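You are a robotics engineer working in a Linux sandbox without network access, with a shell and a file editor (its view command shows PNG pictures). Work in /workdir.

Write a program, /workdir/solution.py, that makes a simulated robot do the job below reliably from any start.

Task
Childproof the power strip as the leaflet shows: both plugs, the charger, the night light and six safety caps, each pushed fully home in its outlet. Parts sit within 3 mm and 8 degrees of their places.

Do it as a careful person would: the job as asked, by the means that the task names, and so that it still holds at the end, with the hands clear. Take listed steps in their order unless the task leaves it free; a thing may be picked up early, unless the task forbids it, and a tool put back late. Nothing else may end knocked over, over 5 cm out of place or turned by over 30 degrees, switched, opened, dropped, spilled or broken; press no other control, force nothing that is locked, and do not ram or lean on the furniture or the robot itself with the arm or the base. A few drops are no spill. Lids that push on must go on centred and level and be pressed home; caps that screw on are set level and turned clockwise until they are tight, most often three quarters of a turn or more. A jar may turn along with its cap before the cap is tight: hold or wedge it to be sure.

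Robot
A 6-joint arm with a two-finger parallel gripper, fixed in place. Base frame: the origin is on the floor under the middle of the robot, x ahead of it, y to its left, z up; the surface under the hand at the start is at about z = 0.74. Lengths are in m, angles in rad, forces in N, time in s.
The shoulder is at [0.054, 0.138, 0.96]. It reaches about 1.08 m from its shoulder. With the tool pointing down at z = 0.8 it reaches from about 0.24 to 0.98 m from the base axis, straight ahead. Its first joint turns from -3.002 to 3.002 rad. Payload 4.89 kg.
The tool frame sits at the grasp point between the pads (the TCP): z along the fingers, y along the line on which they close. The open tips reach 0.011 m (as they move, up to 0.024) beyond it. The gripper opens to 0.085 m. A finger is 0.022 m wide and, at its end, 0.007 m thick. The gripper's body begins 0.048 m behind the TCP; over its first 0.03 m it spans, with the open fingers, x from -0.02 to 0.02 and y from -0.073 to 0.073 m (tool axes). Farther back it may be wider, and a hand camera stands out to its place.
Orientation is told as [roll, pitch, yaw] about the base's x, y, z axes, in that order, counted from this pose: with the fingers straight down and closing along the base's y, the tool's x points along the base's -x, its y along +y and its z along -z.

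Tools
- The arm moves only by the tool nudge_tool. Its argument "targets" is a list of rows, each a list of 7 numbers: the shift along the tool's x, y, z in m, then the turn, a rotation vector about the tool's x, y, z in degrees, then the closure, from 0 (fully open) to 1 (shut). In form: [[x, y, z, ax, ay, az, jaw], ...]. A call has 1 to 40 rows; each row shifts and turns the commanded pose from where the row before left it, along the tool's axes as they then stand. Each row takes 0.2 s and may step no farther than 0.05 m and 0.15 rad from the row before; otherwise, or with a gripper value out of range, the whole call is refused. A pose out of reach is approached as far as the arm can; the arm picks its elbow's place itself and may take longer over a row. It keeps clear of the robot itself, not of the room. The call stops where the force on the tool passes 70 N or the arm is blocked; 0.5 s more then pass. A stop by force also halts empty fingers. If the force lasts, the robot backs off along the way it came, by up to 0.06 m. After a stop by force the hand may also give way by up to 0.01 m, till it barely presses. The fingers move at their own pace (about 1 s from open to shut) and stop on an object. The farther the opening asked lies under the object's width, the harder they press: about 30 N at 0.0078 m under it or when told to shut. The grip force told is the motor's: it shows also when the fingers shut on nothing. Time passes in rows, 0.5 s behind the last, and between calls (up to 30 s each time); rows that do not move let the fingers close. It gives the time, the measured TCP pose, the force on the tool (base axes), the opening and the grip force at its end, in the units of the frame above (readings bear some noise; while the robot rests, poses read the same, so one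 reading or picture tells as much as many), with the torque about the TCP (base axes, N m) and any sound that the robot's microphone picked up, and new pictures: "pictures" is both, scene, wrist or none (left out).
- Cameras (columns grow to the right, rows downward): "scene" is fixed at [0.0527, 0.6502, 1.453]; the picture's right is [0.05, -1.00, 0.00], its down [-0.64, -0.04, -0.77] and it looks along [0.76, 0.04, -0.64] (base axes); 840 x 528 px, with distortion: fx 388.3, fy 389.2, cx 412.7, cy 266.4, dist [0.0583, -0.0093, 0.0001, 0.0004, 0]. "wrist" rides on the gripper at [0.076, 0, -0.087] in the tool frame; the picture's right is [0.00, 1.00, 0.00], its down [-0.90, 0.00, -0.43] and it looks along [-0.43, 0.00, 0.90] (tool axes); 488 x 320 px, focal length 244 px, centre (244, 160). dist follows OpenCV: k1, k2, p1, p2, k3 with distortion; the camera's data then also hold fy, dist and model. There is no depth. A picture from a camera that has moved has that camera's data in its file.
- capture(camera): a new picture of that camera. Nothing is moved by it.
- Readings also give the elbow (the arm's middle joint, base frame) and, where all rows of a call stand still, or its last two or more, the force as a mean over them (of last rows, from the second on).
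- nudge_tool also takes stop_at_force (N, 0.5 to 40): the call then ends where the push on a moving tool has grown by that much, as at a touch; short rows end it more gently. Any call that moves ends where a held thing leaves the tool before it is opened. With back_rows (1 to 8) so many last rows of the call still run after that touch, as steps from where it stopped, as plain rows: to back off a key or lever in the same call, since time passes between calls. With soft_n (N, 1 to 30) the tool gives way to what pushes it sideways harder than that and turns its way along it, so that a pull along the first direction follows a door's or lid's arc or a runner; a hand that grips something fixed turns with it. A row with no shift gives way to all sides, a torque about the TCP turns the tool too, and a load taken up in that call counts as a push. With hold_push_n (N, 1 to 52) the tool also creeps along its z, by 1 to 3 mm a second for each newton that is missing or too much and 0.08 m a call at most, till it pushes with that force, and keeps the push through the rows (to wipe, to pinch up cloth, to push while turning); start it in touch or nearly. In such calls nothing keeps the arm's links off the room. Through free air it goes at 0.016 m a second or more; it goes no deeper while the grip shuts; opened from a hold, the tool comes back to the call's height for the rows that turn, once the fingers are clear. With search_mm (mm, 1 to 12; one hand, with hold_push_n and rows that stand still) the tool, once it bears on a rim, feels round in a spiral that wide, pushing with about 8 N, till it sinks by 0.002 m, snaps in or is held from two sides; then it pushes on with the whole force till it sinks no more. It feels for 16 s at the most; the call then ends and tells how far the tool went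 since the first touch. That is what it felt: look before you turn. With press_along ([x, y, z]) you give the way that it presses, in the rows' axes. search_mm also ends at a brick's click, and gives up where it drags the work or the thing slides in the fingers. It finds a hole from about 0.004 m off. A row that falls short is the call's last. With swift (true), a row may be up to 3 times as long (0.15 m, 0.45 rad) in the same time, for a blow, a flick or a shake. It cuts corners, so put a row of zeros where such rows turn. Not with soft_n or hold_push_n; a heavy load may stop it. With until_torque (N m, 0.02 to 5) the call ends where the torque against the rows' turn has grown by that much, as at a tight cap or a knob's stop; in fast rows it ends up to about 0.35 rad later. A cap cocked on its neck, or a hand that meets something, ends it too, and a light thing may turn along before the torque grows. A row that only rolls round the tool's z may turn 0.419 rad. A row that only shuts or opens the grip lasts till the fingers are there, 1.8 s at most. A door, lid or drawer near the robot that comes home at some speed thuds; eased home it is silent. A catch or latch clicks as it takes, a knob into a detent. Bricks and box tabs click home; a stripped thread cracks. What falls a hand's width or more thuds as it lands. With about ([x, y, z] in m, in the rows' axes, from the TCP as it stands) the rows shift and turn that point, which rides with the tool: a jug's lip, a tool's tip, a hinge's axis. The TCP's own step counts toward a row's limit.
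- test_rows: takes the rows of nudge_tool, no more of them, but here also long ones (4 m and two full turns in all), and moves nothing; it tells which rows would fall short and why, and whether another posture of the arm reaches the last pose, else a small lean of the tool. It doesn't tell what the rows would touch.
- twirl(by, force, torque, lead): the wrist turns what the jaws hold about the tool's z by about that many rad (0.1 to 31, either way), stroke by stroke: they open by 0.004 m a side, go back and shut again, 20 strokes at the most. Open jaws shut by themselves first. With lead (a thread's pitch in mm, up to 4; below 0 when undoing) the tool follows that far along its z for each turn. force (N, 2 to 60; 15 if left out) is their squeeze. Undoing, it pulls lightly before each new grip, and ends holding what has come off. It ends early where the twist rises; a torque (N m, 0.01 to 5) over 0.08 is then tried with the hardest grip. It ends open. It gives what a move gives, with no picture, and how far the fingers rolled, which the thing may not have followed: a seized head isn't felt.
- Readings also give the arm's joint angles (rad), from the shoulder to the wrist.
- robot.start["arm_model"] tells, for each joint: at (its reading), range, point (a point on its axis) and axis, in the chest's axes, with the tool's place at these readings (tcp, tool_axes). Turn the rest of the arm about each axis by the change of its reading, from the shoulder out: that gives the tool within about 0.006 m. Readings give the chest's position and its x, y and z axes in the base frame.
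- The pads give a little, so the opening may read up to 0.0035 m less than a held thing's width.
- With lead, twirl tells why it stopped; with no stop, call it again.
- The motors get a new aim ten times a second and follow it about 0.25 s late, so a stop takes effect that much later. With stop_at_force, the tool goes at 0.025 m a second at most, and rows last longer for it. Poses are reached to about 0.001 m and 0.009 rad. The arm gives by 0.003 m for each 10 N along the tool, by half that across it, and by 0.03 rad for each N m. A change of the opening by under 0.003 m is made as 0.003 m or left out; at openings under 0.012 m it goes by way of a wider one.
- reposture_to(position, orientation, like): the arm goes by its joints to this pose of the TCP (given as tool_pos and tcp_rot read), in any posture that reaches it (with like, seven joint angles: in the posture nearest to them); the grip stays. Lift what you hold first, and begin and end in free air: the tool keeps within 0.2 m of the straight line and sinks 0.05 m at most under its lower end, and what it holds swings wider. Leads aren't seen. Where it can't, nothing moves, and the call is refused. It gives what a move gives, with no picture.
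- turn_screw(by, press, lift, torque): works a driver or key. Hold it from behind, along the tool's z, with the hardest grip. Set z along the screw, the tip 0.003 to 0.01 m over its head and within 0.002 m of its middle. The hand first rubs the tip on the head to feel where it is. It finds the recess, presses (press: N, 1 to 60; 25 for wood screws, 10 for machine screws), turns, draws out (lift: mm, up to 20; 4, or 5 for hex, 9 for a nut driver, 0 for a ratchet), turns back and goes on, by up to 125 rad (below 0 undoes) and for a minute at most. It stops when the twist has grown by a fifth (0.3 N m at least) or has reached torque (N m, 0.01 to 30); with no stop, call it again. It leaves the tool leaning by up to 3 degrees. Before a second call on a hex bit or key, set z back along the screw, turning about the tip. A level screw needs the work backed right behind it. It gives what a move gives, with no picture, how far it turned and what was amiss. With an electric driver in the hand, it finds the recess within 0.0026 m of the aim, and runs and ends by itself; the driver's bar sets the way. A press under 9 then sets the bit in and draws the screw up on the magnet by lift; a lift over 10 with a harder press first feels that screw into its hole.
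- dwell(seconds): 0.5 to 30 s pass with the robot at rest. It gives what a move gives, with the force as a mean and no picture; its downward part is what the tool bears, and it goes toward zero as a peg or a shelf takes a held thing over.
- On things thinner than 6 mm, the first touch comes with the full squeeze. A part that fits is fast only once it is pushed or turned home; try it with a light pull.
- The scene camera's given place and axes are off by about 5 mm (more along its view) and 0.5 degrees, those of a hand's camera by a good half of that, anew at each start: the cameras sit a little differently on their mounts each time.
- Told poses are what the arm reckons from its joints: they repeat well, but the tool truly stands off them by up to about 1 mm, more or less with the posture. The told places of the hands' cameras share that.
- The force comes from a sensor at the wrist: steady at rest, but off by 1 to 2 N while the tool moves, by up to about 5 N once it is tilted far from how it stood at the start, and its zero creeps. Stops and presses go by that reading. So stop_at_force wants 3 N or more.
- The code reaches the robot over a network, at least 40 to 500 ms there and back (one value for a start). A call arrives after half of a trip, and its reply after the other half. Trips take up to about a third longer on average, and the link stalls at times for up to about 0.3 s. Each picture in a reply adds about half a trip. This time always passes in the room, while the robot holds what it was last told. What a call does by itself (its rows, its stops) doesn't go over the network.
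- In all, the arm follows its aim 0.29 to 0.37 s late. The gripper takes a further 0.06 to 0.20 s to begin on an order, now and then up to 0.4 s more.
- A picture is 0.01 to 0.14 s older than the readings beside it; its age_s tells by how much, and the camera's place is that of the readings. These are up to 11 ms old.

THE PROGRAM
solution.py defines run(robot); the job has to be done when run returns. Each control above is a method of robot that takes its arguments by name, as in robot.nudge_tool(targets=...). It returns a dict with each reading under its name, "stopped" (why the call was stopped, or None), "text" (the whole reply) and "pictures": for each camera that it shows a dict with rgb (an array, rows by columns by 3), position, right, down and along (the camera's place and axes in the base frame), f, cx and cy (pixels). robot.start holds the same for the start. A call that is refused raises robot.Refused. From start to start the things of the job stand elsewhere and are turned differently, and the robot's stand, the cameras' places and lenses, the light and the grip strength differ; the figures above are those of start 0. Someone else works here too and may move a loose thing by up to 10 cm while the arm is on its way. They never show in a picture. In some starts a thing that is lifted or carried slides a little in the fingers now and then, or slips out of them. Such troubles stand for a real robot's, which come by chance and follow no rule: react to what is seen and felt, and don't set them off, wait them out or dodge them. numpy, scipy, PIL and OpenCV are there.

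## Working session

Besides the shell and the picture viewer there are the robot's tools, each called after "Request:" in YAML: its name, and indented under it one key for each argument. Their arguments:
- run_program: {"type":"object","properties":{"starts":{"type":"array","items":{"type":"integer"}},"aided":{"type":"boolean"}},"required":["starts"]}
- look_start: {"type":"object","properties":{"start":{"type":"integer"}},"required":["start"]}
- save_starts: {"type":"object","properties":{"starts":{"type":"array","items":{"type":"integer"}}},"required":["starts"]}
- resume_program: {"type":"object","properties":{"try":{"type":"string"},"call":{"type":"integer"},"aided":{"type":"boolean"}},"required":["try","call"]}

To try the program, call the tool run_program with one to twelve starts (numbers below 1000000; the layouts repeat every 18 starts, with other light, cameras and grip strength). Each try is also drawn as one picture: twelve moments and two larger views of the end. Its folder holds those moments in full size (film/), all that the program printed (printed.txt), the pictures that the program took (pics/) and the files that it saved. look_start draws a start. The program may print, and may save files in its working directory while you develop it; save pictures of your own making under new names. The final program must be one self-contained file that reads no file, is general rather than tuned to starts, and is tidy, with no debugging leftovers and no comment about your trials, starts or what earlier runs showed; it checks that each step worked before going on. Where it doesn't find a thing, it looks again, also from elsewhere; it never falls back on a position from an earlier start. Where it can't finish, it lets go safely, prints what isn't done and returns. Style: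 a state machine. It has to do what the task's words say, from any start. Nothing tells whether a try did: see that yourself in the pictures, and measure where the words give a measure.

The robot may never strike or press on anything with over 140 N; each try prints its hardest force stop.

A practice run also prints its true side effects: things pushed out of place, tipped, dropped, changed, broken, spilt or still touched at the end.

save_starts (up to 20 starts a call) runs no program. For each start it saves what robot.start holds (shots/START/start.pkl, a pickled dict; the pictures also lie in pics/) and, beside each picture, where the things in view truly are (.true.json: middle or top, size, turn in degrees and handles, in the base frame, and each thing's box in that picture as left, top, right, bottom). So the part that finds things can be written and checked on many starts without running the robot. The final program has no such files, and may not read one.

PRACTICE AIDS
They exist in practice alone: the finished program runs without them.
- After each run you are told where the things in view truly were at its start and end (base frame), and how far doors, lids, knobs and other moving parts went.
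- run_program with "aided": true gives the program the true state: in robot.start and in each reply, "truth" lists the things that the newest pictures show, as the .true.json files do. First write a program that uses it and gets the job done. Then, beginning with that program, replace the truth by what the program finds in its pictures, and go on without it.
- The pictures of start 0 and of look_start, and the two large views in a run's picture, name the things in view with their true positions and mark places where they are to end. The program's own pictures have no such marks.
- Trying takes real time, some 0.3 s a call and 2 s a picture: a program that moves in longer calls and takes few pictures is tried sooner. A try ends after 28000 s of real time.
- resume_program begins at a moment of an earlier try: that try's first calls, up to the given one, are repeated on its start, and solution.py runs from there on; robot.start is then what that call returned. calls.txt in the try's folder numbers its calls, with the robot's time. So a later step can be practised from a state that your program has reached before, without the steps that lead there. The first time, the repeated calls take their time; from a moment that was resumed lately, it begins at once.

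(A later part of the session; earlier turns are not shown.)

```bash
cd /workdir/src; cat a_geometry.py b_kin.py c_shapes.py d_view.py
```

```text
"""Childproof a power strip as its leaflet shows.

The program is a state machine (class Job).  It finds the strip, calibrates the hand camera on the outlets
and then takes the parts in the leaflet's order: look, plan a grip, pick, turn upright, insert, press home,
check.  Lengths are in metres; a pose is a 4 x 4 matrix in the base frame.
"""
import contextlib
import enum
import functools
import itertools
from dataclasses import dataclass, field, replace

import cv2
import numpy as np
from scipy.optimize import least_squares
from scipy.spatial.transform import Rotation

MM = 0.001
DEG = np.pi / 180
X, Y, Z = np.eye(3)
TOOL_DOWN = np.diag([-1.0, 1.0, -1.0])


# ---------------------------------------------------------------------------------------------- geometry

def unit(v):
    return v / np.maximum(np.linalg.norm(v, axis=-1, keepdims=True), 1e-12)


def turn(vector):
    return cv2.Rodrigues(np.asarray(vector, float))[0]


def rotvec(R):
    return Rotation.from_matrix(R[..., :3, :3]).as_rotvec()


def pose(R=np.eye(3), p=(0, 0, 0)):
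    T = np.eye(4)
    T[:3, :3], T[:3, 3] = R, p
    return T


def inverse(T):
    return pose(T[:3, :3].T, -T[:3, :3].T @ T[:3, 3])


def apply(T, points):
    return np.asarray(points) @ T[:3, :3].T + T[:3, 3]


def shifted(T, by):
    return pose(T[:3, :3], T[:3, 3] + by)


def turned(T, vector, about=None):
    """T turned by a rotation vector in base axes about a point (its own origin by default)."""
    about = T[:3, 3] if about is None else np.asarray(about)
    R = turn(vector)
    return pose(R @ T[:3, :3], about + R @ (T[:3, 3] - about))


def apart(A, B):
    """Distance and angle between two poses."""
    cosine = (np.sum(A[:3, :3] * B[:3, :3]) - 1) / 2
    return np.linalg.norm(A[:3, 3] - B[:3, 3]), np.arccos(np.clip(cosine, -1, 1))


def between(A, B, step=0.04, angle=0.13):
    """Poses along the straight way from A (left out) to B."""
    d, a = apart(A, B)
    n = max(1, int(np.ceil(max(d / step, a / angle))))
    w = rotvec(B[:3, :3] @ A[:3, :3].T)
    return [pose(turn(w * s) @ A[:3, :3], A[:3, 3] + s * (B[:3, 3] - A[:3, 3])) for s in np.arange(1, n + 1) / n]


def heading(angle):
    return np.array([np.cos(angle), np.sin(angle), 0.0])


def bearing(v):
    return np.arctan2(v[1], v[0])


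def tool_axes(yaw, pitch=0.0, roll=0.0):
    return turn(Z * yaw) @ turn(Y * pitch) @ turn(X * roll) @ TOOL_DOWN


# -------------------------------------------------------------------------------------------- kinematics

class Kinematics:
    """Closed form for the six-joint arm with its elbow up, from the robot's own arm model."""

    def __init__(self, start):
        model = start["arm_model"]
        joints = [0, 1, 3, 4, 5, 6]
        self.low, self.high = np.array(model["range"])[joints].T
        base, shoulder, elbow, wrist, bend, flange = np.array(model["point"])[joints]
        side = np.array(model["axis"][1])
        self.origin = np.array(start["chest position"]) + base
        self.upper = np.linalg.norm(np.cross(elbow - shoulder, side))
        self.fore = np.linalg.norm(np.cross(wrist - elbow, side))
        self.offset = (bend - base) @ side
        self.link = abs((flange - bend) @ np.array(model["axis"][5]))
        self.hand = (np.array(model["tcp"]) - bend) @ np.array(model["axis"][6])

    def frames(self, q):
        """For joint angles (n x 6): the arm plane's normal, elbow, wrist, the link's direction and the tool poses."""
        q = np.atleast_2d(q)
        c, s = np.cos(q[..., None]), np.sin(q[..., None])
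        out, side = c[:, 0] * X + s[:, 0] * Y, c[:, 0] * Y - s[:, 0] * X
        a = (q[:, 1] + q[:, 2])[:, None]
        b = a - q[:, 3:4]
        elbow = self.origin + self.upper * (s[:, 1] * out + c[:, 1] * Z)
        wrist = elbow + self.fore * (np.sin(a) * out + np.cos(a) * Z)
        link = np.cos(b) * out - np.sin(b) * Z
        z = c[:, 4] * side - s[:, 4] * (np.cos(b) * Z + np.sin(b) * out)
        x = -c[:, 5] * link - s[:, 5] * np.cross(z, link)
        T = np.tile(np.eye(4), (len(q), 1, 1))
        T[:, :3, 0], T[:, :3, 1], T[:, :3, 2] = x, np.cross(z, x), z
        T[:, :3, 3] = wrist + self.offset * side + self.link * link + self.hand * z
        return side, elbow, wrist, link, T

    def solve(self, T):
        """Joint angles for tool poses (n x 4 x 4), and the room left to the limits (below 0: out of reach)."""
        T = np.asarray(T).reshape(-1, 4, 4)
        x, z = T[:, :3, 0], T[:, :3, 2]
        w = T[:, :3, 3] - self.hand * z - self.origin
        radius = np.maximum(np.hypot(w[:, 0], w[:, 1]), self.offset + 1e-6)
        q0 = np.arctan2(w[:, 1], w[:, 0]) - np.arcsin(self.offset / radius)
        out = np.cos(q0)[:, None] * X + np.sin(q0)[:, None] * Y
        side = np.cross(Z, out)
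        q4 = np.arccos(np.clip(np.sum(z * side, 1), -1, 1))
        b = np.arctan2(-np.sum(z * out, 1), -z[:, 2])
        link = np.cos(b)[:, None] * out - np.sin(b)[:, None] * Z
        q5 = np.arctan2(-np.sum(x * np.cross(z, link), 1), -np.sum(x * link, 1))
        wrist = w - self.link * link
        r, h = np.sum(wrist * out, 1), wrist[:, 2]
        span = np.hypot(r, h)
        q2 = np.arccos(np.clip((span ** 2 - self.upper ** 2 - self.fore ** 2) / (2 * self.upper * self.fore), -1, 1))
        q1 = np.arctan2(r, h) - np.arctan2(self.fore * np.sin(q2), self.upper + self.fore * np.cos(q2))
        q = np.stack([q0, q1, q2, q1 + q2 - b, q4, q5], 1)
        room = np.minimum(q - self.low, self.high - q).min(1) - 0.03
        room = np.minimum(room, np.minimum(q4 - 0.35, 2.53 - q4))  # bent farther, the hand would meet the arm
        room = np.minimum(room, 5 * np.minimum(self.upper + self.fore - 0.006 - span, span - 0.25))
        return q, room


# ------------------------------------------------------------------------------------------------ shapes

CORNERS = np.array(list(itertools.product((-1.0, 1.0), repeat=3)))
ROUNDING = unit(np.array([[1.0, 0, 0], [0, 1, 0], [0, 0, 1], [1, 1, 0], [1, 0, 1], [0, 1, 1]]))


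class Piece:
    """A box with rounded edges, given in mm."""

    def __init__(self, centre, size, radius=0.0, colour=None, sharp=True):
        self.centre, self.half, self.radius = np.array(centre) * MM, np.array(size) * MM / 2, radius * MM
        self.colour, self.sharp = colour, sharp
        self.core = self.centre + CORNERS * (self.half - self.radius)
        skin = self.core[:, None] + CORNERS[:, None] * ROUNDING * self.radius
        self.skin = skin.reshape(-1, 3) if radius else self.core

    def distance(self, points):
        d = np.abs(points - self.centre) - (self.half - self.radius)
        return np.linalg.norm(np.maximum(d, 0), axis=-1) + np.minimum(d.max(-1), 0) - self.radius

    def blocks(self, eye, points):
        """Which of the points the piece hides from the eye."""
        half = self.half - 0.3 * self.radius
        ray = np.where(np.abs(points - eye) < 1e-9, 1e-9, points - eye)
        a, b = (self.centre - half - eye) / ray, (self.centre + half - eye) / ray
        enter, leave = np.minimum(a, b).max(1), np.maximum(a, b).min(1)
        return (enter < leave) & (enter < 0.999) & (leave > 0)


BLADE = 16.0


def blades(colour):
    return [Piece((x, 0, -BLADE / 2), (1.5, 6.4, BLADE), 0, colour, sharp=colour == "white") for x in (-6.35, 6.35)]


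def plug_pieces(colour):
    return [Piece((0, 0, 14), (26, 18, 28), 3, colour), Piece((0, 0, 32.5), (8, 8, 15), 3.5, colour, sharp=False)] + blades("brass")


SHAPES = {
    "cap": [Piece((0, 0, 1.3), (34, 30, 2.6), 1, "white"), Piece((0, 0, 7.5), (22, 12, 13), 2, "white")] + blades("white"),
    "charger": [Piece((0, 0, 17), (34, 28, 34), 3, "black")] + blades("brass"),
    "night light": [Piece((0, 0, 30), (38, 36, 32), 9, "yellow"), Piece((0, 0, 7), (40, 36, 14), 4, "white")] + blades("brass"),
    "teal plug": plug_pieces("teal"),
    "pink plug": plug_pieces("pink"),
}


def tip_depth(width):
    """How far the finger tips reach beyond the TCP at this opening."""
    return np.sqrt(0.0575 ** 2 - (width / 2 - 0.0055) ** 2) - 0.0332


def lowest_tip(tool, width):
    """The middle of the finger tips' lowest edge."""
    return apply(tool, [np.clip(-tool[2, 0] * 0.15, -0.0105, 0.0105), 0, tip_depth(width)])


def finger_pieces(width):
    """Pads, their ribs and the knuckles, in the tool frame."""
    tip, y = tip_depth(width) / MM, width / MM / 2
    return [Piece(centre, size) for s in (-1, 1) for centre, size in (
        ((0, s * (y + 3.8), tip - 19), (22, 7.6, 38)),
        ((0, s * (y + 11), tip - 31), (15, 8, 24)),
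        ((0, s * (y + 7.5), tip - 46), (39, 13, 13)),
        ((0, s * (y + 17), tip - 51), (28, 30, 15)),
        ((0, s * (y + 8), tip - 68), (40, 50, 32)))]


@functools.lru_cache(maxsize=64)
def hand_balls(width):
    """Balls (centres in the tool frame, radii with a margin) that enclose the hand."""
    balls = []
    for number, piece in enumerate(finger_pieces(width)):
        step, margin = (0.006, 0.001) if number % 5 in (0, 2) else (0.017, 0.002)
        axes = [np.linspace(-h, h, int(np.ceil(2 * h / step)) + 1) for h in piece.half]
        grid = np.array(list(itertools.product(*axes)))
        edge = np.sum(np.abs(grid) > piece.half - 1e-9, 1) >= 2
        balls += [(*p, margin) for p in piece.centre + grid[edge]]
    balls += [(0, y, z, 0.025) for y in (-0.052, -0.02, 0.02, 0.052) for z in (-0.07, -0.092)]
    balls += [(0, 0, z, 0.047) for z in (-0.115, -0.145, -0.175, -0.205)]
    balls += [(0.082, 0, -0.102, 0.026), (0.055, 0, -0.12, 0.015)]
    balls += [(-0.043, y, -0.108, 0.026) for y in (-0.02, 0.02)]
    balls = np.array(balls)
    return balls[:, :3], balls[:, 3]


def corded(kind):
    return kind.endswith("plug")


def corners_of(kind):
    return np.vstack([piece.skin for piece in SHAPES[kind]])


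def top_of(kind):
    """The height of the surface that the fingers press on, over the face that meets the outlet."""
    return max(piece.centre[2] + piece.half[2] for piece in SHAPES[kind] if piece.sharp)


@functools.lru_cache(maxsize=None)
def rests_of(kind):
    """The ways a part can lie on a level top: its pose over the origin, and the rise needed to tip it out of that.

    A part looks the same after half a turn about its z axis, so only one of each such pair is given.
    """
    pieces, points = SHAPES[kind], corners_of(kind)
    mass = np.average([p.centre for p in pieces], 0, [p.half.prod() for p in pieces])
    rests = {}
    for axis in (X, Y):
        turns = [turn(axis * a * DEG) for a in range(360)]
        height = np.array([-((points - mass) @ R[2]).min() for R in turns])
        for a, R in enumerate(turns):
            rise = min(height[(a + s * np.arange(1, 16)) % 360].max() for s in (-1, 1)) - height[a]
            if height[a] <= height[np.arange(a - 4, a + 5) % 360].min() and rise > 0.0001 and R[2, 0] + R[2, 1] > -0.01:
                T = pose(R, -R @ mass + Z * height[a])
                rests.setdefault(tuple(np.round(R[2], 2) + 0.0), (T, rise))
    return list(rests.values())


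# ---------------------------------------------------------------------------------------------- pictures

def soft(x):
    return np.clip(0.5 + x, 0, 1)


def disc(radius):
    return cv2.getStructuringElement(cv2.MORPH_ELLIPSE, (2 * radius + 1, 2 * radius + 1))


def sample(image, pixels, outside=None):
    pixels = np.asarray(pixels, np.float32)
    border = cv2.BORDER_REPLICATE if outside is None else cv2.BORDER_CONSTANT
    return cv2.remap(image, pixels[..., 0], pixels[..., 1], cv2.INTER_LINEAR, borderMode=border, borderValue=outside or 0)


def paint(mask, pixels, value=1):
    hull = cv2.convexHull(np.clip(pixels * 8, -3e4, 3e4).astype(np.int32))
    cv2.fillConvexPoly(mask, hull, value, cv2.LINE_8, 3)


@dataclass
class Mount:
    """What is learnt about a camera: its error on its mount and its colour cast."""
    error: np.ndarray = field(default_factory=lambda: np.eye(4))
    gain: np.ndarray = field(default_factory=lambda: np.ones(3, np.float32))


class View:
    """A picture with its camera; for the hand camera also the tool's pose and opening."""

    def __init__(self, picture, mount, tool=None, width=None):
        self.raw, self.mount, self.tool, self.width = np.asarray(picture["rgb"]), mount, tool, width
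        axes = np.array([picture["right"], picture["down"], picture["along"]]).T
        self.told = pose(Rotation.from_matrix(axes).as_matrix(), picture["position"])
        self.focal = np.array([picture["f"], picture.get("fy", picture["f"])])
        self.centre = np.array([picture["cx"], picture["cy"]]) - 0.5
        self.lens = np.asarray(picture.get("dist", (0, 0)))[:2]
        self.shape = self.raw.shape[:2]
        self.refresh()

    def refresh(self):
        self.pose = self.told @ self.mount.error
        self.eye = self.pose[:3, 3]
        self.rgb = self.raw.astype(np.float32) * self.mount.gain
        self.maps, self.vague = None, {}  # vague: for a colour, the pixels that tell neither for nor against it
        self.hidden = self.unknown = np.zeros(self.shape, bool)

    def blind(self, colour):
        """The pixels where this colour doesn't tell of a loose part."""
        return self.unknown if colour in ("white", "black") else self.hidden

    def project(self, points, camera=None):
        camera = self.pose if camera is None else camera
        c = (np.asarray(points) - camera[:3, 3]) @ camera[:3, :3]
        n = c[..., :2] / np.maximum(c[..., 2:], 1e-3)
        r2 = np.minimum(np.sum(n * n, -1, keepdims=True), 2.5)
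        return n * (1 + self.lens[0] * r2 + self.lens[1] * r2 * r2) * self.focal + self.centre

    def rays(self, pixels):
        seen = n = (np.asarray(pixels, float) - self.centre) / self.focal
        for _ in range(4):
            r2 = np.sum(n * n, -1, keepdims=True)
            n = seen / (1 + self.lens[0] * r2 + self.lens[1] * r2 * r2)
        return unit(np.concatenate([n, np.ones_like(n[..., :1])], -1) @ self.pose[:3, :3].T)

    def at_height(self, pixels, z):
        d = self.rays(pixels)
        return self.eye + d * (z - self.eye[2]) / np.minimum(d[..., 2:], -1e-3)

    def scale(self, point):
        """Pixels for each metre at this point."""
        return self.focal[0] / max((point - self.eye) @ self.pose[:3, 2], 1e-3)

    def contains(self, pixels, margin=0):
        return np.all((pixels >= margin) & (pixels <= np.array(self.shape[::-1]) - 1 - margin), -1)

    def cover(self, pieces, T, grow=0):
        """The pixels that these pieces take up."""
        mask = np.zeros(self.shape, np.uint8)
        for piece in pieces:
            points = apply(T, piece.skin)
            depth = (points - self.eye) @ self.pose[:3, 2]
            near = depth < 0.01
            if near.all():
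                continue
            if near.any():
                s = ((depth[~near, None] - 0.01) / (depth[~near, None] - depth[near]))[..., None]
                cut = points[~near, None] * (1 - s) + points[near] * s
                points = np.vstack([points[~near], cut.reshape(-1, 3)])
            paint(mask, self.project(points))
        return (cv2.dilate(mask, disc(grow)) if grow else mask) > 0

    def colour(self, name):
        """For each pixel, from 0 to 1, how well it has the named colour."""
        if self.maps is None:
            rgb = cv2.GaussianBlur(self.rgb, (0, 0), 0.7)
            red, green, blue = np.moveaxis(np.log(rgb + 6), -1, 0)
            a, b, light = red - green, green - blue, rgb.mean(2)
            wood = soft((a + b - 0.36) / 0.1) * soft((0.48 - a) / 0.1) * soft((0.72 - b) / 0.1) * soft((a - 0.05) / 0.1)
            wood *= soft((b - 0.12) / 0.1)
            small = cv2.resize(np.dstack([wood * light, wood]), None, fx=0.125, fy=0.125, interpolation=cv2.INTER_AREA)
            near, far = (cv2.GaussianBlur(small, (0, 0), s) for s in (3, 15))
            level = near + 0.05 * far + np.float32([1e-3 * np.median(light), 1e-3])
            level = light / cv2.resize(level[..., 0] / level[..., 1], self.shape[::-1])
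            plain = soft((0.33 - a - b) / 0.1) * soft((0.25 - np.abs(a)) / 0.1) * soft((0.28 - np.abs(b)) / 0.1)
            yellower = cv2.morphologyEx(b - a, cv2.MORPH_TOPHAT, disc(7))  # brass is told from wood by its fine lines
            brighter = cv2.morphologyEx(np.log(light + 6), cv2.MORPH_TOPHAT, disc(5))
            self.maps = {
                "wood": wood * soft((level - 0.3) / 0.1), "plain": plain, "light": light, "level": level, "warmth": a + b,
                "white": plain * soft((level - 0.66) / 0.15),
                "black": np.maximum(plain * soft((0.85 - level) / 0.15), soft((0.4 - level) / 0.1) * soft((0.45 - np.abs(a)) / 0.1)),
                "yellow": soft((b - 0.78) / 0.2) * soft((0.36 - a) / 0.1),
                "brass": soft((np.maximum(yellower + 0.06, brighter) - 0.2) / 0.1) * soft((b - 0.25) / 0.1),
                "teal": soft((-a - 0.35) / 0.3) * soft((b + 0.2) / 0.1),
                "blue": soft((-a - 0.25) / 0.2) * soft((-b - 0.22) / 0.1),
                "pink": soft((a - b - 0.4) / 0.3) * soft((0.02 - b) / 0.1),
                "redness": np.minimum(a, a - b),
                "hand": self.cover(finger_pieces(self.width), self.tool, 3) if self.tool is not None else np.zeros(self.shape, bool)}
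        return self.maps[name]


def plane_grid(frame, u_range, v_range, step):
    """Points on the frame's xy plane; rows run along v and columns along u."""
    u, v = np.meshgrid(np.arange(u_range[0], u_range[1] + step / 2, step), np.arange(v_range[0], v_range[1] + step / 2, step))
    return apply(frame, np.stack([u, v, 0 * u], -1))


def peak(score):
    """Column, row (between pixels) and height of a score map's highest point."""
    _, best, _, (x, y) = cv2.minMaxLoc(score)
    if not (0 < x < score.shape[1] - 1 and 0 < y < score.shape[0] - 1):
        return np.array([x, y], float), 0.0
    offset = [(a - c) / (2 * (a - 2 * b + c) - 1e-9) for a, b, c in (score[y, x - 1:x + 2], score[y - 1:y + 2, x])]
    return np.array([x, y]) + offset, best


# -------------------------------------------------------------------------------------------- the strip
# Its frame lies on its top: x (u) points along it to the switch and y (v) across it to the back row.

STRIP_HEIGHT = 0.032
STRIP_BODY = Piece((18, 0, -16), (324, 120, 32), 3)
STRIP_TOP = Piece((18, 0, 0), (320, 116, 0.5))
STRIP_SWITCH = Piece((161, 0, 2), (22, 30, 6))
STRIP_TABS = [Piece((u, 0, -29), (24, 24, 6)) for u in (-154, 190)]
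OUTLETS = {(row, column): np.array([(column - 2) * 0.056, v, 0.0])
           for row, v in (("front", -0.029), ("back", 0.029)) for column in range(5)}
FACE = Piece((0, -2.6, 0), (36.3, 33.5, 16), 8)
HOLES = [Piece((-6.35, 0, 0), (2.6, 7.7, 2)), Piece((6.35, 0, 0), (2.6, 7.7, 2)), Piece((0, -11.9, 0), (4.7, 4.7, 4.7), 2.35)]


def outlet_pattern(points, pixel):
    """The brightness of an empty outlet at these points of its own frame."""
    face = soft(-FACE.distance(points) / pixel)
    hole = np.max([soft(-h.distance(points) / pixel) for h in HOLES], 0)
    return (0.48 + 0.52 * face - 0.9 * hole).astype(np.float32)


def find_strip(view, top, around=(0.4, 0.0), span=1.0):
    """The strip's frame from one picture, by its ten white faces and its red switch; None if it isn't there."""
    step = 0.004
    grid = plane_grid(pose(p=(*around[:2], top)), (-span, span), (-span, span), step)
    pixels = view.project(grid)
    bright = np.log(view.colour("light") + 10).astype(np.float32)
    flat = sample(bright, pixels)
    plain = sample(view.colour("plain"), pixels, 0.0)
    local = plane_grid(np.eye(4), (-0.152, 0.152), (-0.152, 0.152), step)
    best = (0.5, None)
    for yaw in np.arange(0, 180, 3) * DEG:
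        p = local @ turn(Z * yaw)
        body = ((np.abs(p[..., 0]) < 0.14) & (np.abs(p[..., 1]) < 0.056)).astype(np.float32)
        cell = np.stack([(p[..., 0] + 0.028) % 0.056 - 0.028, np.abs(p[..., 1]) - 0.029 - 0.0026, p[..., 2]], -1)
        pattern = soft(-FACE.distance(cell) / step).astype(np.float32)
        pattern = (pattern - (pattern * body).sum() / body.sum()) * body
        mean, square, share = (cv2.filter2D(image, -1, body / body.sum()) for image in (flat, flat * flat, plain))
        score = cv2.filter2D(flat, -1, pattern / np.sqrt((pattern ** 2).sum() * body.sum()))
        score *= soft((share - 0.7) / 0.3) / np.sqrt(np.maximum(square - mean * mean, 0) + 0.01)
        (x, y), height = peak(score)
        if height > best[0]:
            best = (height, pose(turn(Z * yaw), grid[0, 0] + step * np.array([x, y, 0])))
    if best[1] is None:
        return None
    ends = [turned(best[1], Z * a) for a in (0, np.pi)]
    switch = [view.project(plane_grid(T, (0.14, 0.185), (-0.025, 0.025), 0.002)) for T in ends]
    red = [np.percentile(sample(view.colour("redness"), pixels, 0.0), 93) for pixels in switch]
    if max(red) < 0.25:
        return None
    frame = ends[int(np.argmax(red))]
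    return shifted(frame, 0.0026 * frame[:3, 1])


def find_outlet(view, strip, place, reach):
    """Where the picture shows this outlet's middle, and how like an empty outlet it looks there (to 1)."""
    frame, step = strip @ pose(p=place), 0.0005
    inner = plane_grid(np.eye(4), (-0.022, 0.022), (-0.0235, 0.0185), step)
    own = view.project(apply(frame, inner[::6, ::6]))
    if not view.contains(own, 2).all() or sample(view.colour("hand").astype(np.float32), own).any():
        return None, 0.0
    pixels = view.project(plane_grid(frame, (-0.022 - reach, 0.022 + reach), (-0.0235 - reach, 0.0185 + reach), step))
    pattern = cv2.GaussianBlur(outlet_pattern(inner, step), (0, 0), 0.7 / view.scale(frame[:3, 3]) / step)
    shift, score = peak(cv2.matchTemplate(sample(view.rgb.mean(2), pixels), pattern, cv2.TM_CCOEFF_NORMED))
    return view.project(apply(frame, [*(shift * step - reach), 0])), score


def outlet_sightings(views, strip, reach):
    found = [(view, place, *find_outlet(view, strip, place, reach)) for view in views for place in OUTLETS.values()]
    return [(view, place, pixel) for view, place, pixel, score in found if score > 0.8]


def calibrate(views, strip, mount, top, doubt):
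    """Fit the strip's frame and the hand camera's mount to the outlets seen; gives the frame and the misfit in pixels.

    The strip's top is known to lie at the height top, give or take doubt.
    """
    misfit = np.inf
    for reach in (0.02, 0.004):
        seen = outlet_sightings(views, strip, reach)
        if len(seen) < 6:
            return strip, np.inf

        def unpack(x, start=strip):
            return pose(turn(x[3:6]), x[:3]), shifted(turned(start, Z * x[9]), x[6:9])

        def residual(x, seen=seen):
            error, frame = unpack(x)
            off = [view.project(apply(frame, place), view.told @ error) - pixel for view, place, pixel in seen]
            return np.r_[np.ravel(off), x[:3] / 0.008, x[3:6] / 0.012, np.full(9, (frame[2, 3] - top) / doubt / 3)]

        first = np.r_[mount.error[:3, 3], rotvec(mount.error), np.zeros(4)]
        fit = least_squares(residual, first, loss="soft_l1", f_scale=0.7, x_scale=0.001)
        mount.error, strip = unpack(fit.x)
        misfit = np.sqrt(np.mean(fit.fun[:2 * len(seen)] ** 2))
        for view in views:
            view.refresh()
    return strip, misfit


def balance_white(views, strip, mount):
    """Take the camera's colour cast from the outlets' faces."""
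    spots = apply(strip, [place + [u, 0.008, 0] for place in OUTLETS.values() for u in (-0.012, 0, 0.012)])
    colours = []
    for view in views:
        pixels = view.project(spots)
        colours += list(sample(view.raw, pixels[None])[0][view.contains(pixels, 2)])
    red, green, blue = np.median(np.array(colours) / np.mean(colours, 1, keepdims=True).clip(1), 0)
    mount.gain = np.float32([1.02 / red, 1.005 / green, 0.975 / blue])
```

```bash
cd /workdir/src; cat e_fit.py f_arm.py g_space.py
```

```text
# ------------------------------------------------------------------------------------ fitting a part

DARK_RIM = 0.00045  # a glossy black edge mirrors its background, so it looks this much smaller
SHADED = 0.0016  # a plug in the fingers' shade looks small, and so this much farther off


def outline(view, pieces, T, spacing=2.5):
    """Points on the part's visible outline, their outward normals in the picture and their pieces' numbers."""
    eye = apply(inverse(T), view.eye)
    points, normals, owners = [], [], []
    for number, piece in enumerate(pieces):
        if not piece.sharp:
            continue
        pixels = view.project(apply(T, piece.core))
        hull = cv2.convexHull(pixels.astype(np.float32), returnPoints=False)[:, 0]
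        a, b = piece.core[hull], piece.core[np.roll(hull, -1)]
        out = unit(np.cross(a - eye, b - eye))
        out *= np.sign(np.sum(out * (a - piece.centre), 1, keepdims=True))
        counts = (np.linalg.norm(pixels[hull] - pixels[np.roll(hull, -1)], axis=1) / spacing).astype(int)
        side = np.repeat(np.arange(len(hull)), counts)
        s = np.concatenate([(np.arange(n) + 0.5) / max(n, 1) for n in counts])[:, None]
        p, n = a[side] * (1 - s) + b[side] * s, out[side]
        if piece.radius > 0.002:
            p, n = np.vstack([p, a]), np.vstack([n, unit(out + np.roll(out, 1, 0))])
        p = p + (piece.radius - (DARK_RIM if piece.colour == "black" else 0)) * n
        seen = np.ones(len(p), bool)
        for other in pieces:
            if other is not piece:
                seen &= ~other.blocks(eye, p) & (other.distance(p) > -0.0002)
        points.append(p[seen])
        normals.append(n[seen])
        owners.append(np.full(seen.sum(), number))
    points, normals, owners = np.vstack(points), np.vstack(normals), np.concatenate(owners)
    world = apply(T, points)
    pixels = view.project(world)
    normals = unit(view.project(apply(T, points + 0.0002 * normals)) - pixels)
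    seen = view.contains(pixels, 4)
    if view.tool is not None:
        to_tool = inverse(view.tool)
        for piece in finger_pieces(view.width):
            seen &= ~piece.blocks(apply(to_tool, view.eye), apply(to_tool, world))
    return points[seen], normals[seen], owners[seen]


def find_edges(view, pieces, T, reach):
    """Outline points with the pixels where the picture shows them, and which of them were found."""
    points, normals, owners = outline(view, pieces, T)
    pixels = view.project(apply(T, points))
    if len(points) == 0:
        return points, normals, pixels, np.zeros(0, bool)
    offsets = np.arange(-2 * reach - 6, 2 * reach + 7) / 2
    lines = pixels[:, None] + offsets[:, None] * normals[:, None]
    rgb = sample(view.rgb, lines)
    own = np.zeros(lines.shape[:2], np.float32)
    free = sample(view.unknown.astype(np.float32), (pixels + 2 * normals)[None])[0] < 0.5
    free |= pieces[0].colour not in ("white", "black")
    for number in set(owners):
        rows, colour = owners == number, pieces[number].colour
        own[rows] = sample(view.colour(colour), lines[rows])
        beyond = apply(inverse(T), view.eye + 2 * view.rays(pixels[rows] + 1.5 * normals[rows]))
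        for other in pieces:
            if other.colour == colour and other is not pieces[number]:
                free[rows] &= ~other.blocks(apply(inverse(T), view.eye), beyond)
    step = np.linalg.norm(rgb[:, 8:-4] - rgb[:, 4:-8], axis=2)
    leaves = np.maximum(own[:, 2:-10], own[:, 4:-8]) - np.minimum(own[:, 10:-2], own[:, 12:])
    score = step * np.clip(leaves, 0, 1) * np.exp(-0.5 * (offsets[6:-6] / reach) ** 2)
    best, rows = score.argmax(1), np.arange(len(points))
    near = best[:, None] + 6 + np.arange(-4, 5)
    profile = rgb[rows[:, None], near]
    contrast = profile[:, :2].mean(1) - profile[:, -2:].mean(1)
    inside = np.einsum("ijk,ik->ij", profile - profile[:, -2:].mean(1, keepdims=True), contrast)
    inside = np.clip(inside / np.maximum(np.sum(contrast ** 2, 1, keepdims=True), 1), 0, 1)
    offset = offsets[best + 6] + 0.5 * (inside.sum(1) - 4.5)
    found = score[rows, best] > 10
    return points[free], normals[free], (pixels + offset[:, None] * normals)[free], found[free]


def stiffness(axes, shift, spin):
    """A prior on a pose: how far it may shift along, and turn about, the three axes (columns)."""
    K = np.zeros((6, 6))
    K[:3, :3], K[3:, 3:] = (axes / shift).T, (axes / spin).T
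    return K


def refine(views, pieces, T, prior, K, reaches=(6, 4, 2, 2)):
    """Pull the pose onto the edges in the pictures; also gives the share of the outline that then fits."""
    middle, share = pieces[0].centre, 0.0
    for reach in reaches:
        edges = [find_edges(view, pieces, T, reach) for view in views]
        for _ in range(3):
            pivot = apply(T, middle)
            rows, errors = [], []
            for view, (points, normals, pixels, found) in zip(views, edges):
                world, n = apply(T, points[found]), normals[found]
                c = (world - view.eye) @ view.pose[:3, :3]
                slope = np.c_[n, -np.sum(n * c[:, :2], 1) / c[:, 2]] * view.focal[0] / c[:, 2:] @ view.pose[:3, :3].T
                rows.append(np.c_[slope, np.cross(world - pivot, slope)])
                errors.append(np.sum(n * (pixels[found] - view.project(world)), 1))
            J, e = np.vstack(rows), np.concatenate(errors)
            w = 0.7 / np.sqrt(1 + (e / (0.3 * reach)) ** 2)
            back = np.r_[apply(prior, middle) - pivot, rotvec(prior[:3, :3] @ T[:3, :3].T)]
            move = np.linalg.lstsq(np.vstack([J * w[:, None], K]), np.r_[e * w, K @ back], rcond=None)[0]
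            T = shifted(turned(T, move[3:], pivot), move[:3])
        share = np.sum(np.exp(-0.5 * (e / 0.9) ** 2)) / max(sum(len(found) for *_, found in edges), 12)
    return T, share


class Patch:
    """The part of a picture round a point, for comparing a part's silhouette with the colours there."""

    def __init__(self, view, pieces, point):
        self.view, self.pieces = view, pieces
        half = int(min(0.05 * view.scale(point), 130))
        self.corner = np.round(view.project(point)).astype(int) - half
        rows, columns = np.mgrid[:2 * half, :2 * half]
        pixels = np.dstack([columns, rows]) + self.corner
        self.colours = list(dict.fromkeys(piece.colour for piece in pieces))
        self.gain = [sample(np.float32(~view.blind(c)) * (2 * view.colour(c) - (0.6 if c == "brass" else 1)), pixels, 0.0)
                     for c in self.colours]
        self.area = (0.03 * view.scale(point)) ** 2

    def match(self, T):
        """Pixels of the right colour under the silhouette less those of a wrong one, as a share of a part's usual area."""
        mask = np.zeros(self.gain[0].shape, np.uint8)
        for piece in sorted(self.pieces, key=lambda p: -np.linalg.norm(apply(T, p.centre) - self.view.eye)):
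            paint(mask, self.view.project(apply(T, piece.skin)) - self.corner, 1 + self.colours.index(piece.colour))
        return sum(gain[mask == 1 + i].sum() * (3 if c == "brass" else 1)
                   for i, (c, gain) in enumerate(zip(self.colours, self.gain))) / self.area


def level_prior(shift, spin, lift=0.001, tilt=0.01):
    return stiffness(np.eye(3), [shift, shift, lift], [tilt, tilt, spin])


def recognise(views, kind, place, levels):
    """The pose of a part seen near this place, on a top at one of these levels; and how well it fits (to 1)."""
    pieces = SHAPES[kind]
    patches = [Patch(view, pieces, place) for view in views]

    def match(T):
        return np.mean([patch.match(T) for patch in patches])

    guesses = []
    for level, (rest, _) in itertools.product(levels, rests_of(kind)):
        ring = [turned(rest, Z * yaw * DEG) for yaw in range(0, 360 if abs(rest[2, 2]) < 0.99 else 180, 12)]
        ring = [shifted(T, np.r_[(place - apply(T, pieces[0].centre))[:2], level]) for T in ring]
        scores = np.array([match(T) for T in ring])
        guesses += [(scores[i], ring[i]) for i in np.flatnonzero((scores >= np.roll(scores, 1)) & (scores >= np.roll(scores, -1)))]
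    fits = []
    for _, guess in sorted(guesses, key=lambda guess: -guess[0])[:8]:
        T, share = refine(views, pieces, guess, guess, level_prior(0.01, 0.4), (9, 6, 4, 2))
        fits.append((share + match(T), share, T))
        T, share = refine(views, pieces, T, T, level_prior(0.01, 0.4, 0.01, 0.4), (5, 3, 2, 2))
        fits.append((share + match(T) - 0.1, share, T))
    _, share, T = max(fits, key=lambda fit: fit[0])
    return T, share


def blade_end(view, T, corner):
    """The pixel between the ends of a held plug's blades, which show as two thin lines that run up from its body."""
    tips = view.project(apply(T, [corner + [x, 0, 0] for x in (-0.00635, 0.00635)]))
    rows = view.project(apply(T, [0, np.sign(corner[1]) * 0.008, 0.001]))[1] - np.arange(2, 26, 0.5)
    line = 0
    for tip in tips:
        rgb = sample(view.rgb, np.dstack(np.meshgrid(tip[0] + np.arange(-13, 14) / 2, rows))) + 6
        middle, beside = (np.mean([rgb[:, k:k + 13] for k in shifts], 0) for shifts in ((6, 7, 8), (0, 1, 13, 14)))
        ridges = np.linalg.norm(np.log(middle / beside), axis=2)
        ridge = ridges[:, ridges[4:24].mean(0).argmax()]
        line = line + np.minimum(ridge / (np.median(ridge[4:24]) + 1e-6), 1) / 2
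    return np.array([tips[:, 0].mean(), rows[np.cumsum(line - 0.5).argmax()] - 1])


def fit_held_plug(view, pieces, T, corner):
    """A held plug's pose and its fit.  Its outline hardly tells how it has turned between the pads; its blades' length does."""
    free = [0.0003, 0.004, 0.004]
    placed, _ = refine([view], pieces, T, T, stiffness(T[:3, :3], free, [0.01, 0.01, 0.01]), (14, 9, 6, 4, 2))
    normal = unit(np.cross(view.rays(blade_end(view, placed, corner)), view.pose[:3, 0]))
    pads = apply(T, [0, 0, 0.021])
    for _ in range(3):
        tip = apply(T, corner)
        T = turned(T, T[:3, 0] * np.clip((normal @ (view.eye - tip)) / (normal @ np.cross(T[:3, 0], tip - pads)), -0.3, 0.3), pads)
    on_sight = np.r_[normal, np.cross(apply(T, corner) - apply(T, pieces[0].centre), normal)] / 0.00003
    T, share = refine([view], pieces, T, T, np.vstack([stiffness(T[:3, :3], free, [0.3, 0.01, 0.01]), on_sight]), (9, 6, 4, 2, 2))
    return shifted(T, SHADED * unit(view.eye - T[:3, 3])), share


# ------------------------------------------------------------------------------------------------ the arm

class Trouble(Exception):
    """A step didn't go as planned."""


class NoWay(Trouble):
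    """A move wasn't begun, for want of room or reach."""


class Arm:
    """The robot's controls in terms of poses."""
    OPEN = 0.085

    def __init__(self, robot):
        self.robot, self.mount = robot, Mount()
        self.heard, self.hold = "", None  # hold: the held part's pose in the tool frame
        self.read(robot.start)
        self.aim, self.opening = self.tool, self.OPEN

    def read(self, reply):
        self.tool = pose(Rotation.from_euler("xyz", reply["tcp_rot"]).as_matrix() @ TOOL_DOWN, reply["tool_pos"])
        self.width, self.stopped = reply["grip_width"], reply.get("stopped")
        self.heard += str(reply.get("heard") or "")

    def follow(self, poses, **options):
        """Go through these poses, or as far as the robot's own stops allow."""
        closure = float(np.clip(1 - self.opening / self.OPEN, 0, 1))
        for first in range(0, len(poses), 40):
            rows = []
            for T in poses[first:first + 40]:
                step = inverse(self.aim) @ T
                rows.append([*step[:3, 3].tolist(), *(rotvec(step) / DEG).tolist(), closure])
                self.aim = T
            try:
                self.read(self.robot.nudge_tool(targets=rows, **options))
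            except self.robot.Refused as refusal:
                self.aim = self.tool
                raise Trouble(f"the robot refused a move: {refusal}")
            if self.stopped or "hold_push_n" in options:
                self.aim = self.tool
                return

    def travel(self, poses):
        """Go through these poses in free air and check that the arm got there."""
        self.follow(poses)
        if "left the tool" in str(self.stopped) and self.hold is None:
            reached = int(np.argmin([np.dot(apart(self.tool, T), (1, 0.1)) for T in poses]))
            self.follow(between(self.aim, poses[reached]) + poses[reached + 1:])
        distance, angle = apart(self.tool, poses[-1])
        if self.stopped or distance > 0.01 or angle > 0.06:
            self.aim = self.tool
            raise Trouble(f"a move fell short: {self.stopped}")

    def shift(self, by, step=0.02):
        self.travel(between(self.aim, shifted(self.aim, by), step))

    def settle(self):
        """Take out what is left between the measured pose and the aim."""
        goal = self.aim
        for _ in range(2):
            shift, spin = goal[:3, 3] - self.tool[:3, 3], rotvec(goal @ inverse(self.tool))
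            if np.abs(shift).max() < 0.00065 and np.abs(spin).max() < 0.006:
                return
            self.follow(between(goal, shifted(turned(goal, spin), shift)))
            self.aim = goal

    def feel_down(self, depth, force):
        """Go down until the hand meets something; tells whether it did."""
        self.follow(between(self.aim, shifted(self.aim, -Z * depth), 0.003), stop_at_force=force)
        return bool(self.stopped)

    def push_down(self, force, rows, **options):
        self.follow([self.aim] * rows, hold_push_n=force, press_along=(-self.aim[2, :3]).tolist(), **options)

    def set_opening(self, opening):
        self.opening = opening
        self.follow([self.aim])

    def picture(self):
        return View(self.robot.capture(camera="wrist")["pictures"]["wrist"], self.mount, self.tool, self.width)

    def scene(self):
        return View(self.robot.capture(camera="scene")["pictures"]["scene"], Mount())


# ------------------------------------------------------------------------- free space, ways and viewpoints

CAMERA_PLACE, CAMERA_SIGHT = np.array([0.076, 0, -0.087]), unit(np.array([-0.33, 0, 0.944]))


class Space:
    """The table top and the solids on it, as they bear on the arm."""

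    def __init__(self, kinematics, floor, solids):
        self.kinematics, self.floor = kinematics, floor
        self.solids = [(piece, inverse(T), apply(T, piece.centre), np.linalg.norm(piece.half)) for piece, T in solids]

    def distance(self, points, radii=0.0):
        """For groups of balls (n x m x 3): the least gap of each group to the solids, up to about 3 cm."""
        radii = np.broadcast_to(radii, points.shape[:2])
        middle = points.mean(1)
        size = (np.linalg.norm(points - middle[:, None], axis=2) + radii).max(1)
        gap = np.full(len(points), 0.03)
        for piece, to_piece, *_ in self.solids:
            near = piece.distance(apply(to_piece, middle)) < size + 0.03
            if near.any():
                gap[near] = np.minimum(gap[near], (piece.distance(apply(to_piece, points[near])) - radii[near]).min(1))
        return gap

    def clearance(self, poses, width, load=None):
        """For tool poses: the room left to the arm's limits, and the gap round the arm (and the points of its load)."""
        poses = np.asarray(poses).reshape(-1, 4, 4)
        q, room = self.kinematics.solve(poses)
        gap = np.full(len(poses), -1.0)
        good = room > 0
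        if good.any():
            T = poses[good]
            centres, radii = hand_balls(round(width, 3))
            if load is not None:
                centres, radii = np.vstack([centres, load]), np.r_[radii, np.zeros(len(load))]
            hand = centres @ T[:, :3, :3].transpose(0, 2, 1) + T[:, None, :3, 3]
            pads = centres[:, 2] > -0.04
            side, elbow, wrist, link, _ = self.kinematics.frames(q[good])
            bend = wrist + self.kinematics.offset * side
            arm = np.stack([bend + self.kinematics.link * link, bend + 0.05 * link, bend - 0.02 * link, (bend + wrist) / 2,
                            wrist - 0.02 * side, 0.75 * wrist + 0.25 * elbow, 0.5 * (wrist + elbow)], 1)
            groups = [(hand[:, pads], radii[pads]), (hand[:, ~pads], radii[~pads]), (arm, 0.065)]
            gaps = [self.distance(p, r) for p, r in groups] + [(p[..., 2] - r).min(1) - self.floor for p, r in groups[1:]]
            low = (groups[0][0][..., 2] - groups[0][1]).min(1) - self.floor
            gap[good] = np.min(gaps + [np.where(low > -0.009, 0.03, low)], 0)
        return room, gap

    def passable(self, poses, width, load, margin):
        """Whether the arm can go through these poses; near their ends it may be as tight as it is there."""
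        poses = np.array(poses)
        q, _ = self.kinematics.solve(poses)
        room, gap = self.clearance(poses, width, load)
        if room[1:].min() <= 0 or np.abs(np.diff(q, axis=0)).max() > 0.45:
            return False
        centres = hand_balls(round(width, 3))[0] if load is None else np.vstack([hand_balls(round(width, 3))[0], load])
        gap = np.minimum(gap, (poses[:, 2, :3] @ centres.T + poses[:, 2, 3:]).min(1) - self.floor)
        along = np.r_[0, np.cumsum(np.linalg.norm(np.diff(poses[:, :3, 3], axis=0), axis=1))]
        need = np.minimum(margin, np.minimum(gap[0] + 0.1 * along, gap[-1] + 0.1 * (along[-1] - along)) - 0.002)
        return bool(np.all(gap[1:] >= need[1:]))

    def swing(self, A, B, straight, pace):
        """Poses from A (left out) to B with the joints turning evenly; if straight, the TCP keeps to the line."""
        q = self.kinematics.solve([A, B])[0]
        count = int(max(np.abs(q[1] - q[0]).max() / (0.14 * pace), apart(A, B)[0] / (0.045 * pace))) + 1
        while True:
            s = np.linspace(0, 1, count + 1)[:, None]
            poses = self.kinematics.frames(q[0] + s * (q[1] - q[0]))[-1]
            if straight:
                poses[:, :3, 3] = A[:3, 3] + s * (B[:3, 3] - A[:3, 3])
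            poses[0], poses[-1] = A, B
            steps = np.array([apart(a, b) for a, b in zip(poses, poses[1:])])
            excess = (steps / [0.045 * pace, 0.14 * pace]).max()
            if excess <= 1:
                return list(poses[1:])
            if count > 400:
                return None
            count = int(count * min(excess, 1.5)) + 1

    def over(self, T, height):
        """A pose above T, at least this high, drawn in toward the robot as far as the reach demands."""
        up = shifted(T, Z * max(0.0, height - T[2, 3]))
        inward = -heading(bearing(T[:3, 3] - self.kinematics.origin))
        options = [shifted(up, inward * d) for d in np.arange(0, 0.3, 0.01)]
        return options[int(np.argmax(self.kinematics.solve(options)[1] > 0.01))]

    def way(self, A, B, width, load=None):
        """A clear way for the tool from A to B, as low as will do; None if there is none."""
        pace = 1.0 if load is None else 0.6
        heights = self.floor + np.array([0, 0.08, 0.11, 0.15, 0.2, 0.27, 0.35])
        for margin, height, straight in itertools.product((0.02, 0.008), heights, (True, False)):
            a, b = self.over(A, height), self.over(B, height)
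            middle = self.swing(a, b, straight, pace)
            if middle is None:
                continue
            rise = between(A, a, 0.04 * pace) if apart(A, a)[0] > 0.001 else []
            fall = between(b, B, 0.03 * pace) if apart(B, b)[0] > 0.001 else []
            poses = rise + middle + fall + ([] if fall else [B])
            fine = [A] + [T for pair in zip([A] + poses, poses) for T in between(*pair, 0.012, 0.08)]
            if self.passable(fine, width, load, margin):
                return poses
        return None

    def viewpoints(self, target, distance, here, cost, margin=0.015):
        """Tool poses from which the hand camera sees the target, the best first; cost rates the directions to it."""
        axes = np.array([tool_axes(yaw * DEG, pitch * DEG, roll * DEG) for yaw in range(-180, 180, 15)
                         for pitch in range(-40, 61, 10) for roll in (-30, 0, 30)])
        sight = axes @ CAMERA_SIGHT
        poses = np.tile(np.eye(4), (len(axes), 1, 1))
        poses[:, :3, :3], poses[:, :3, 3] = axes, target - distance * sight - axes @ CAMERA_PLACE
        room, gap = self.clearance(poses, Arm.OPEN)
        rays = target - np.linspace(0.035, distance, 10)[:, None] * sight[:, None]
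        hidden = np.clip(0.015 - self.distance(rays), 0, 0.03) * 100
        travel = np.abs(self.kinematics.solve(poses)[0] - self.kinematics.solve(here)[0]).max(1)
        total = cost(sight, axes) + hidden + 0.15 * travel + 0.3 * np.abs(axes[:, 2, 1]) + 3 * np.clip(0.1 - room, 0, 1)
        usable = (room > 0.02) & (gap > margin) & (poses[:, 2, 3] > self.floor + 0.06)
        return [poses[i] for i in np.argsort(total) if usable[i]]
```

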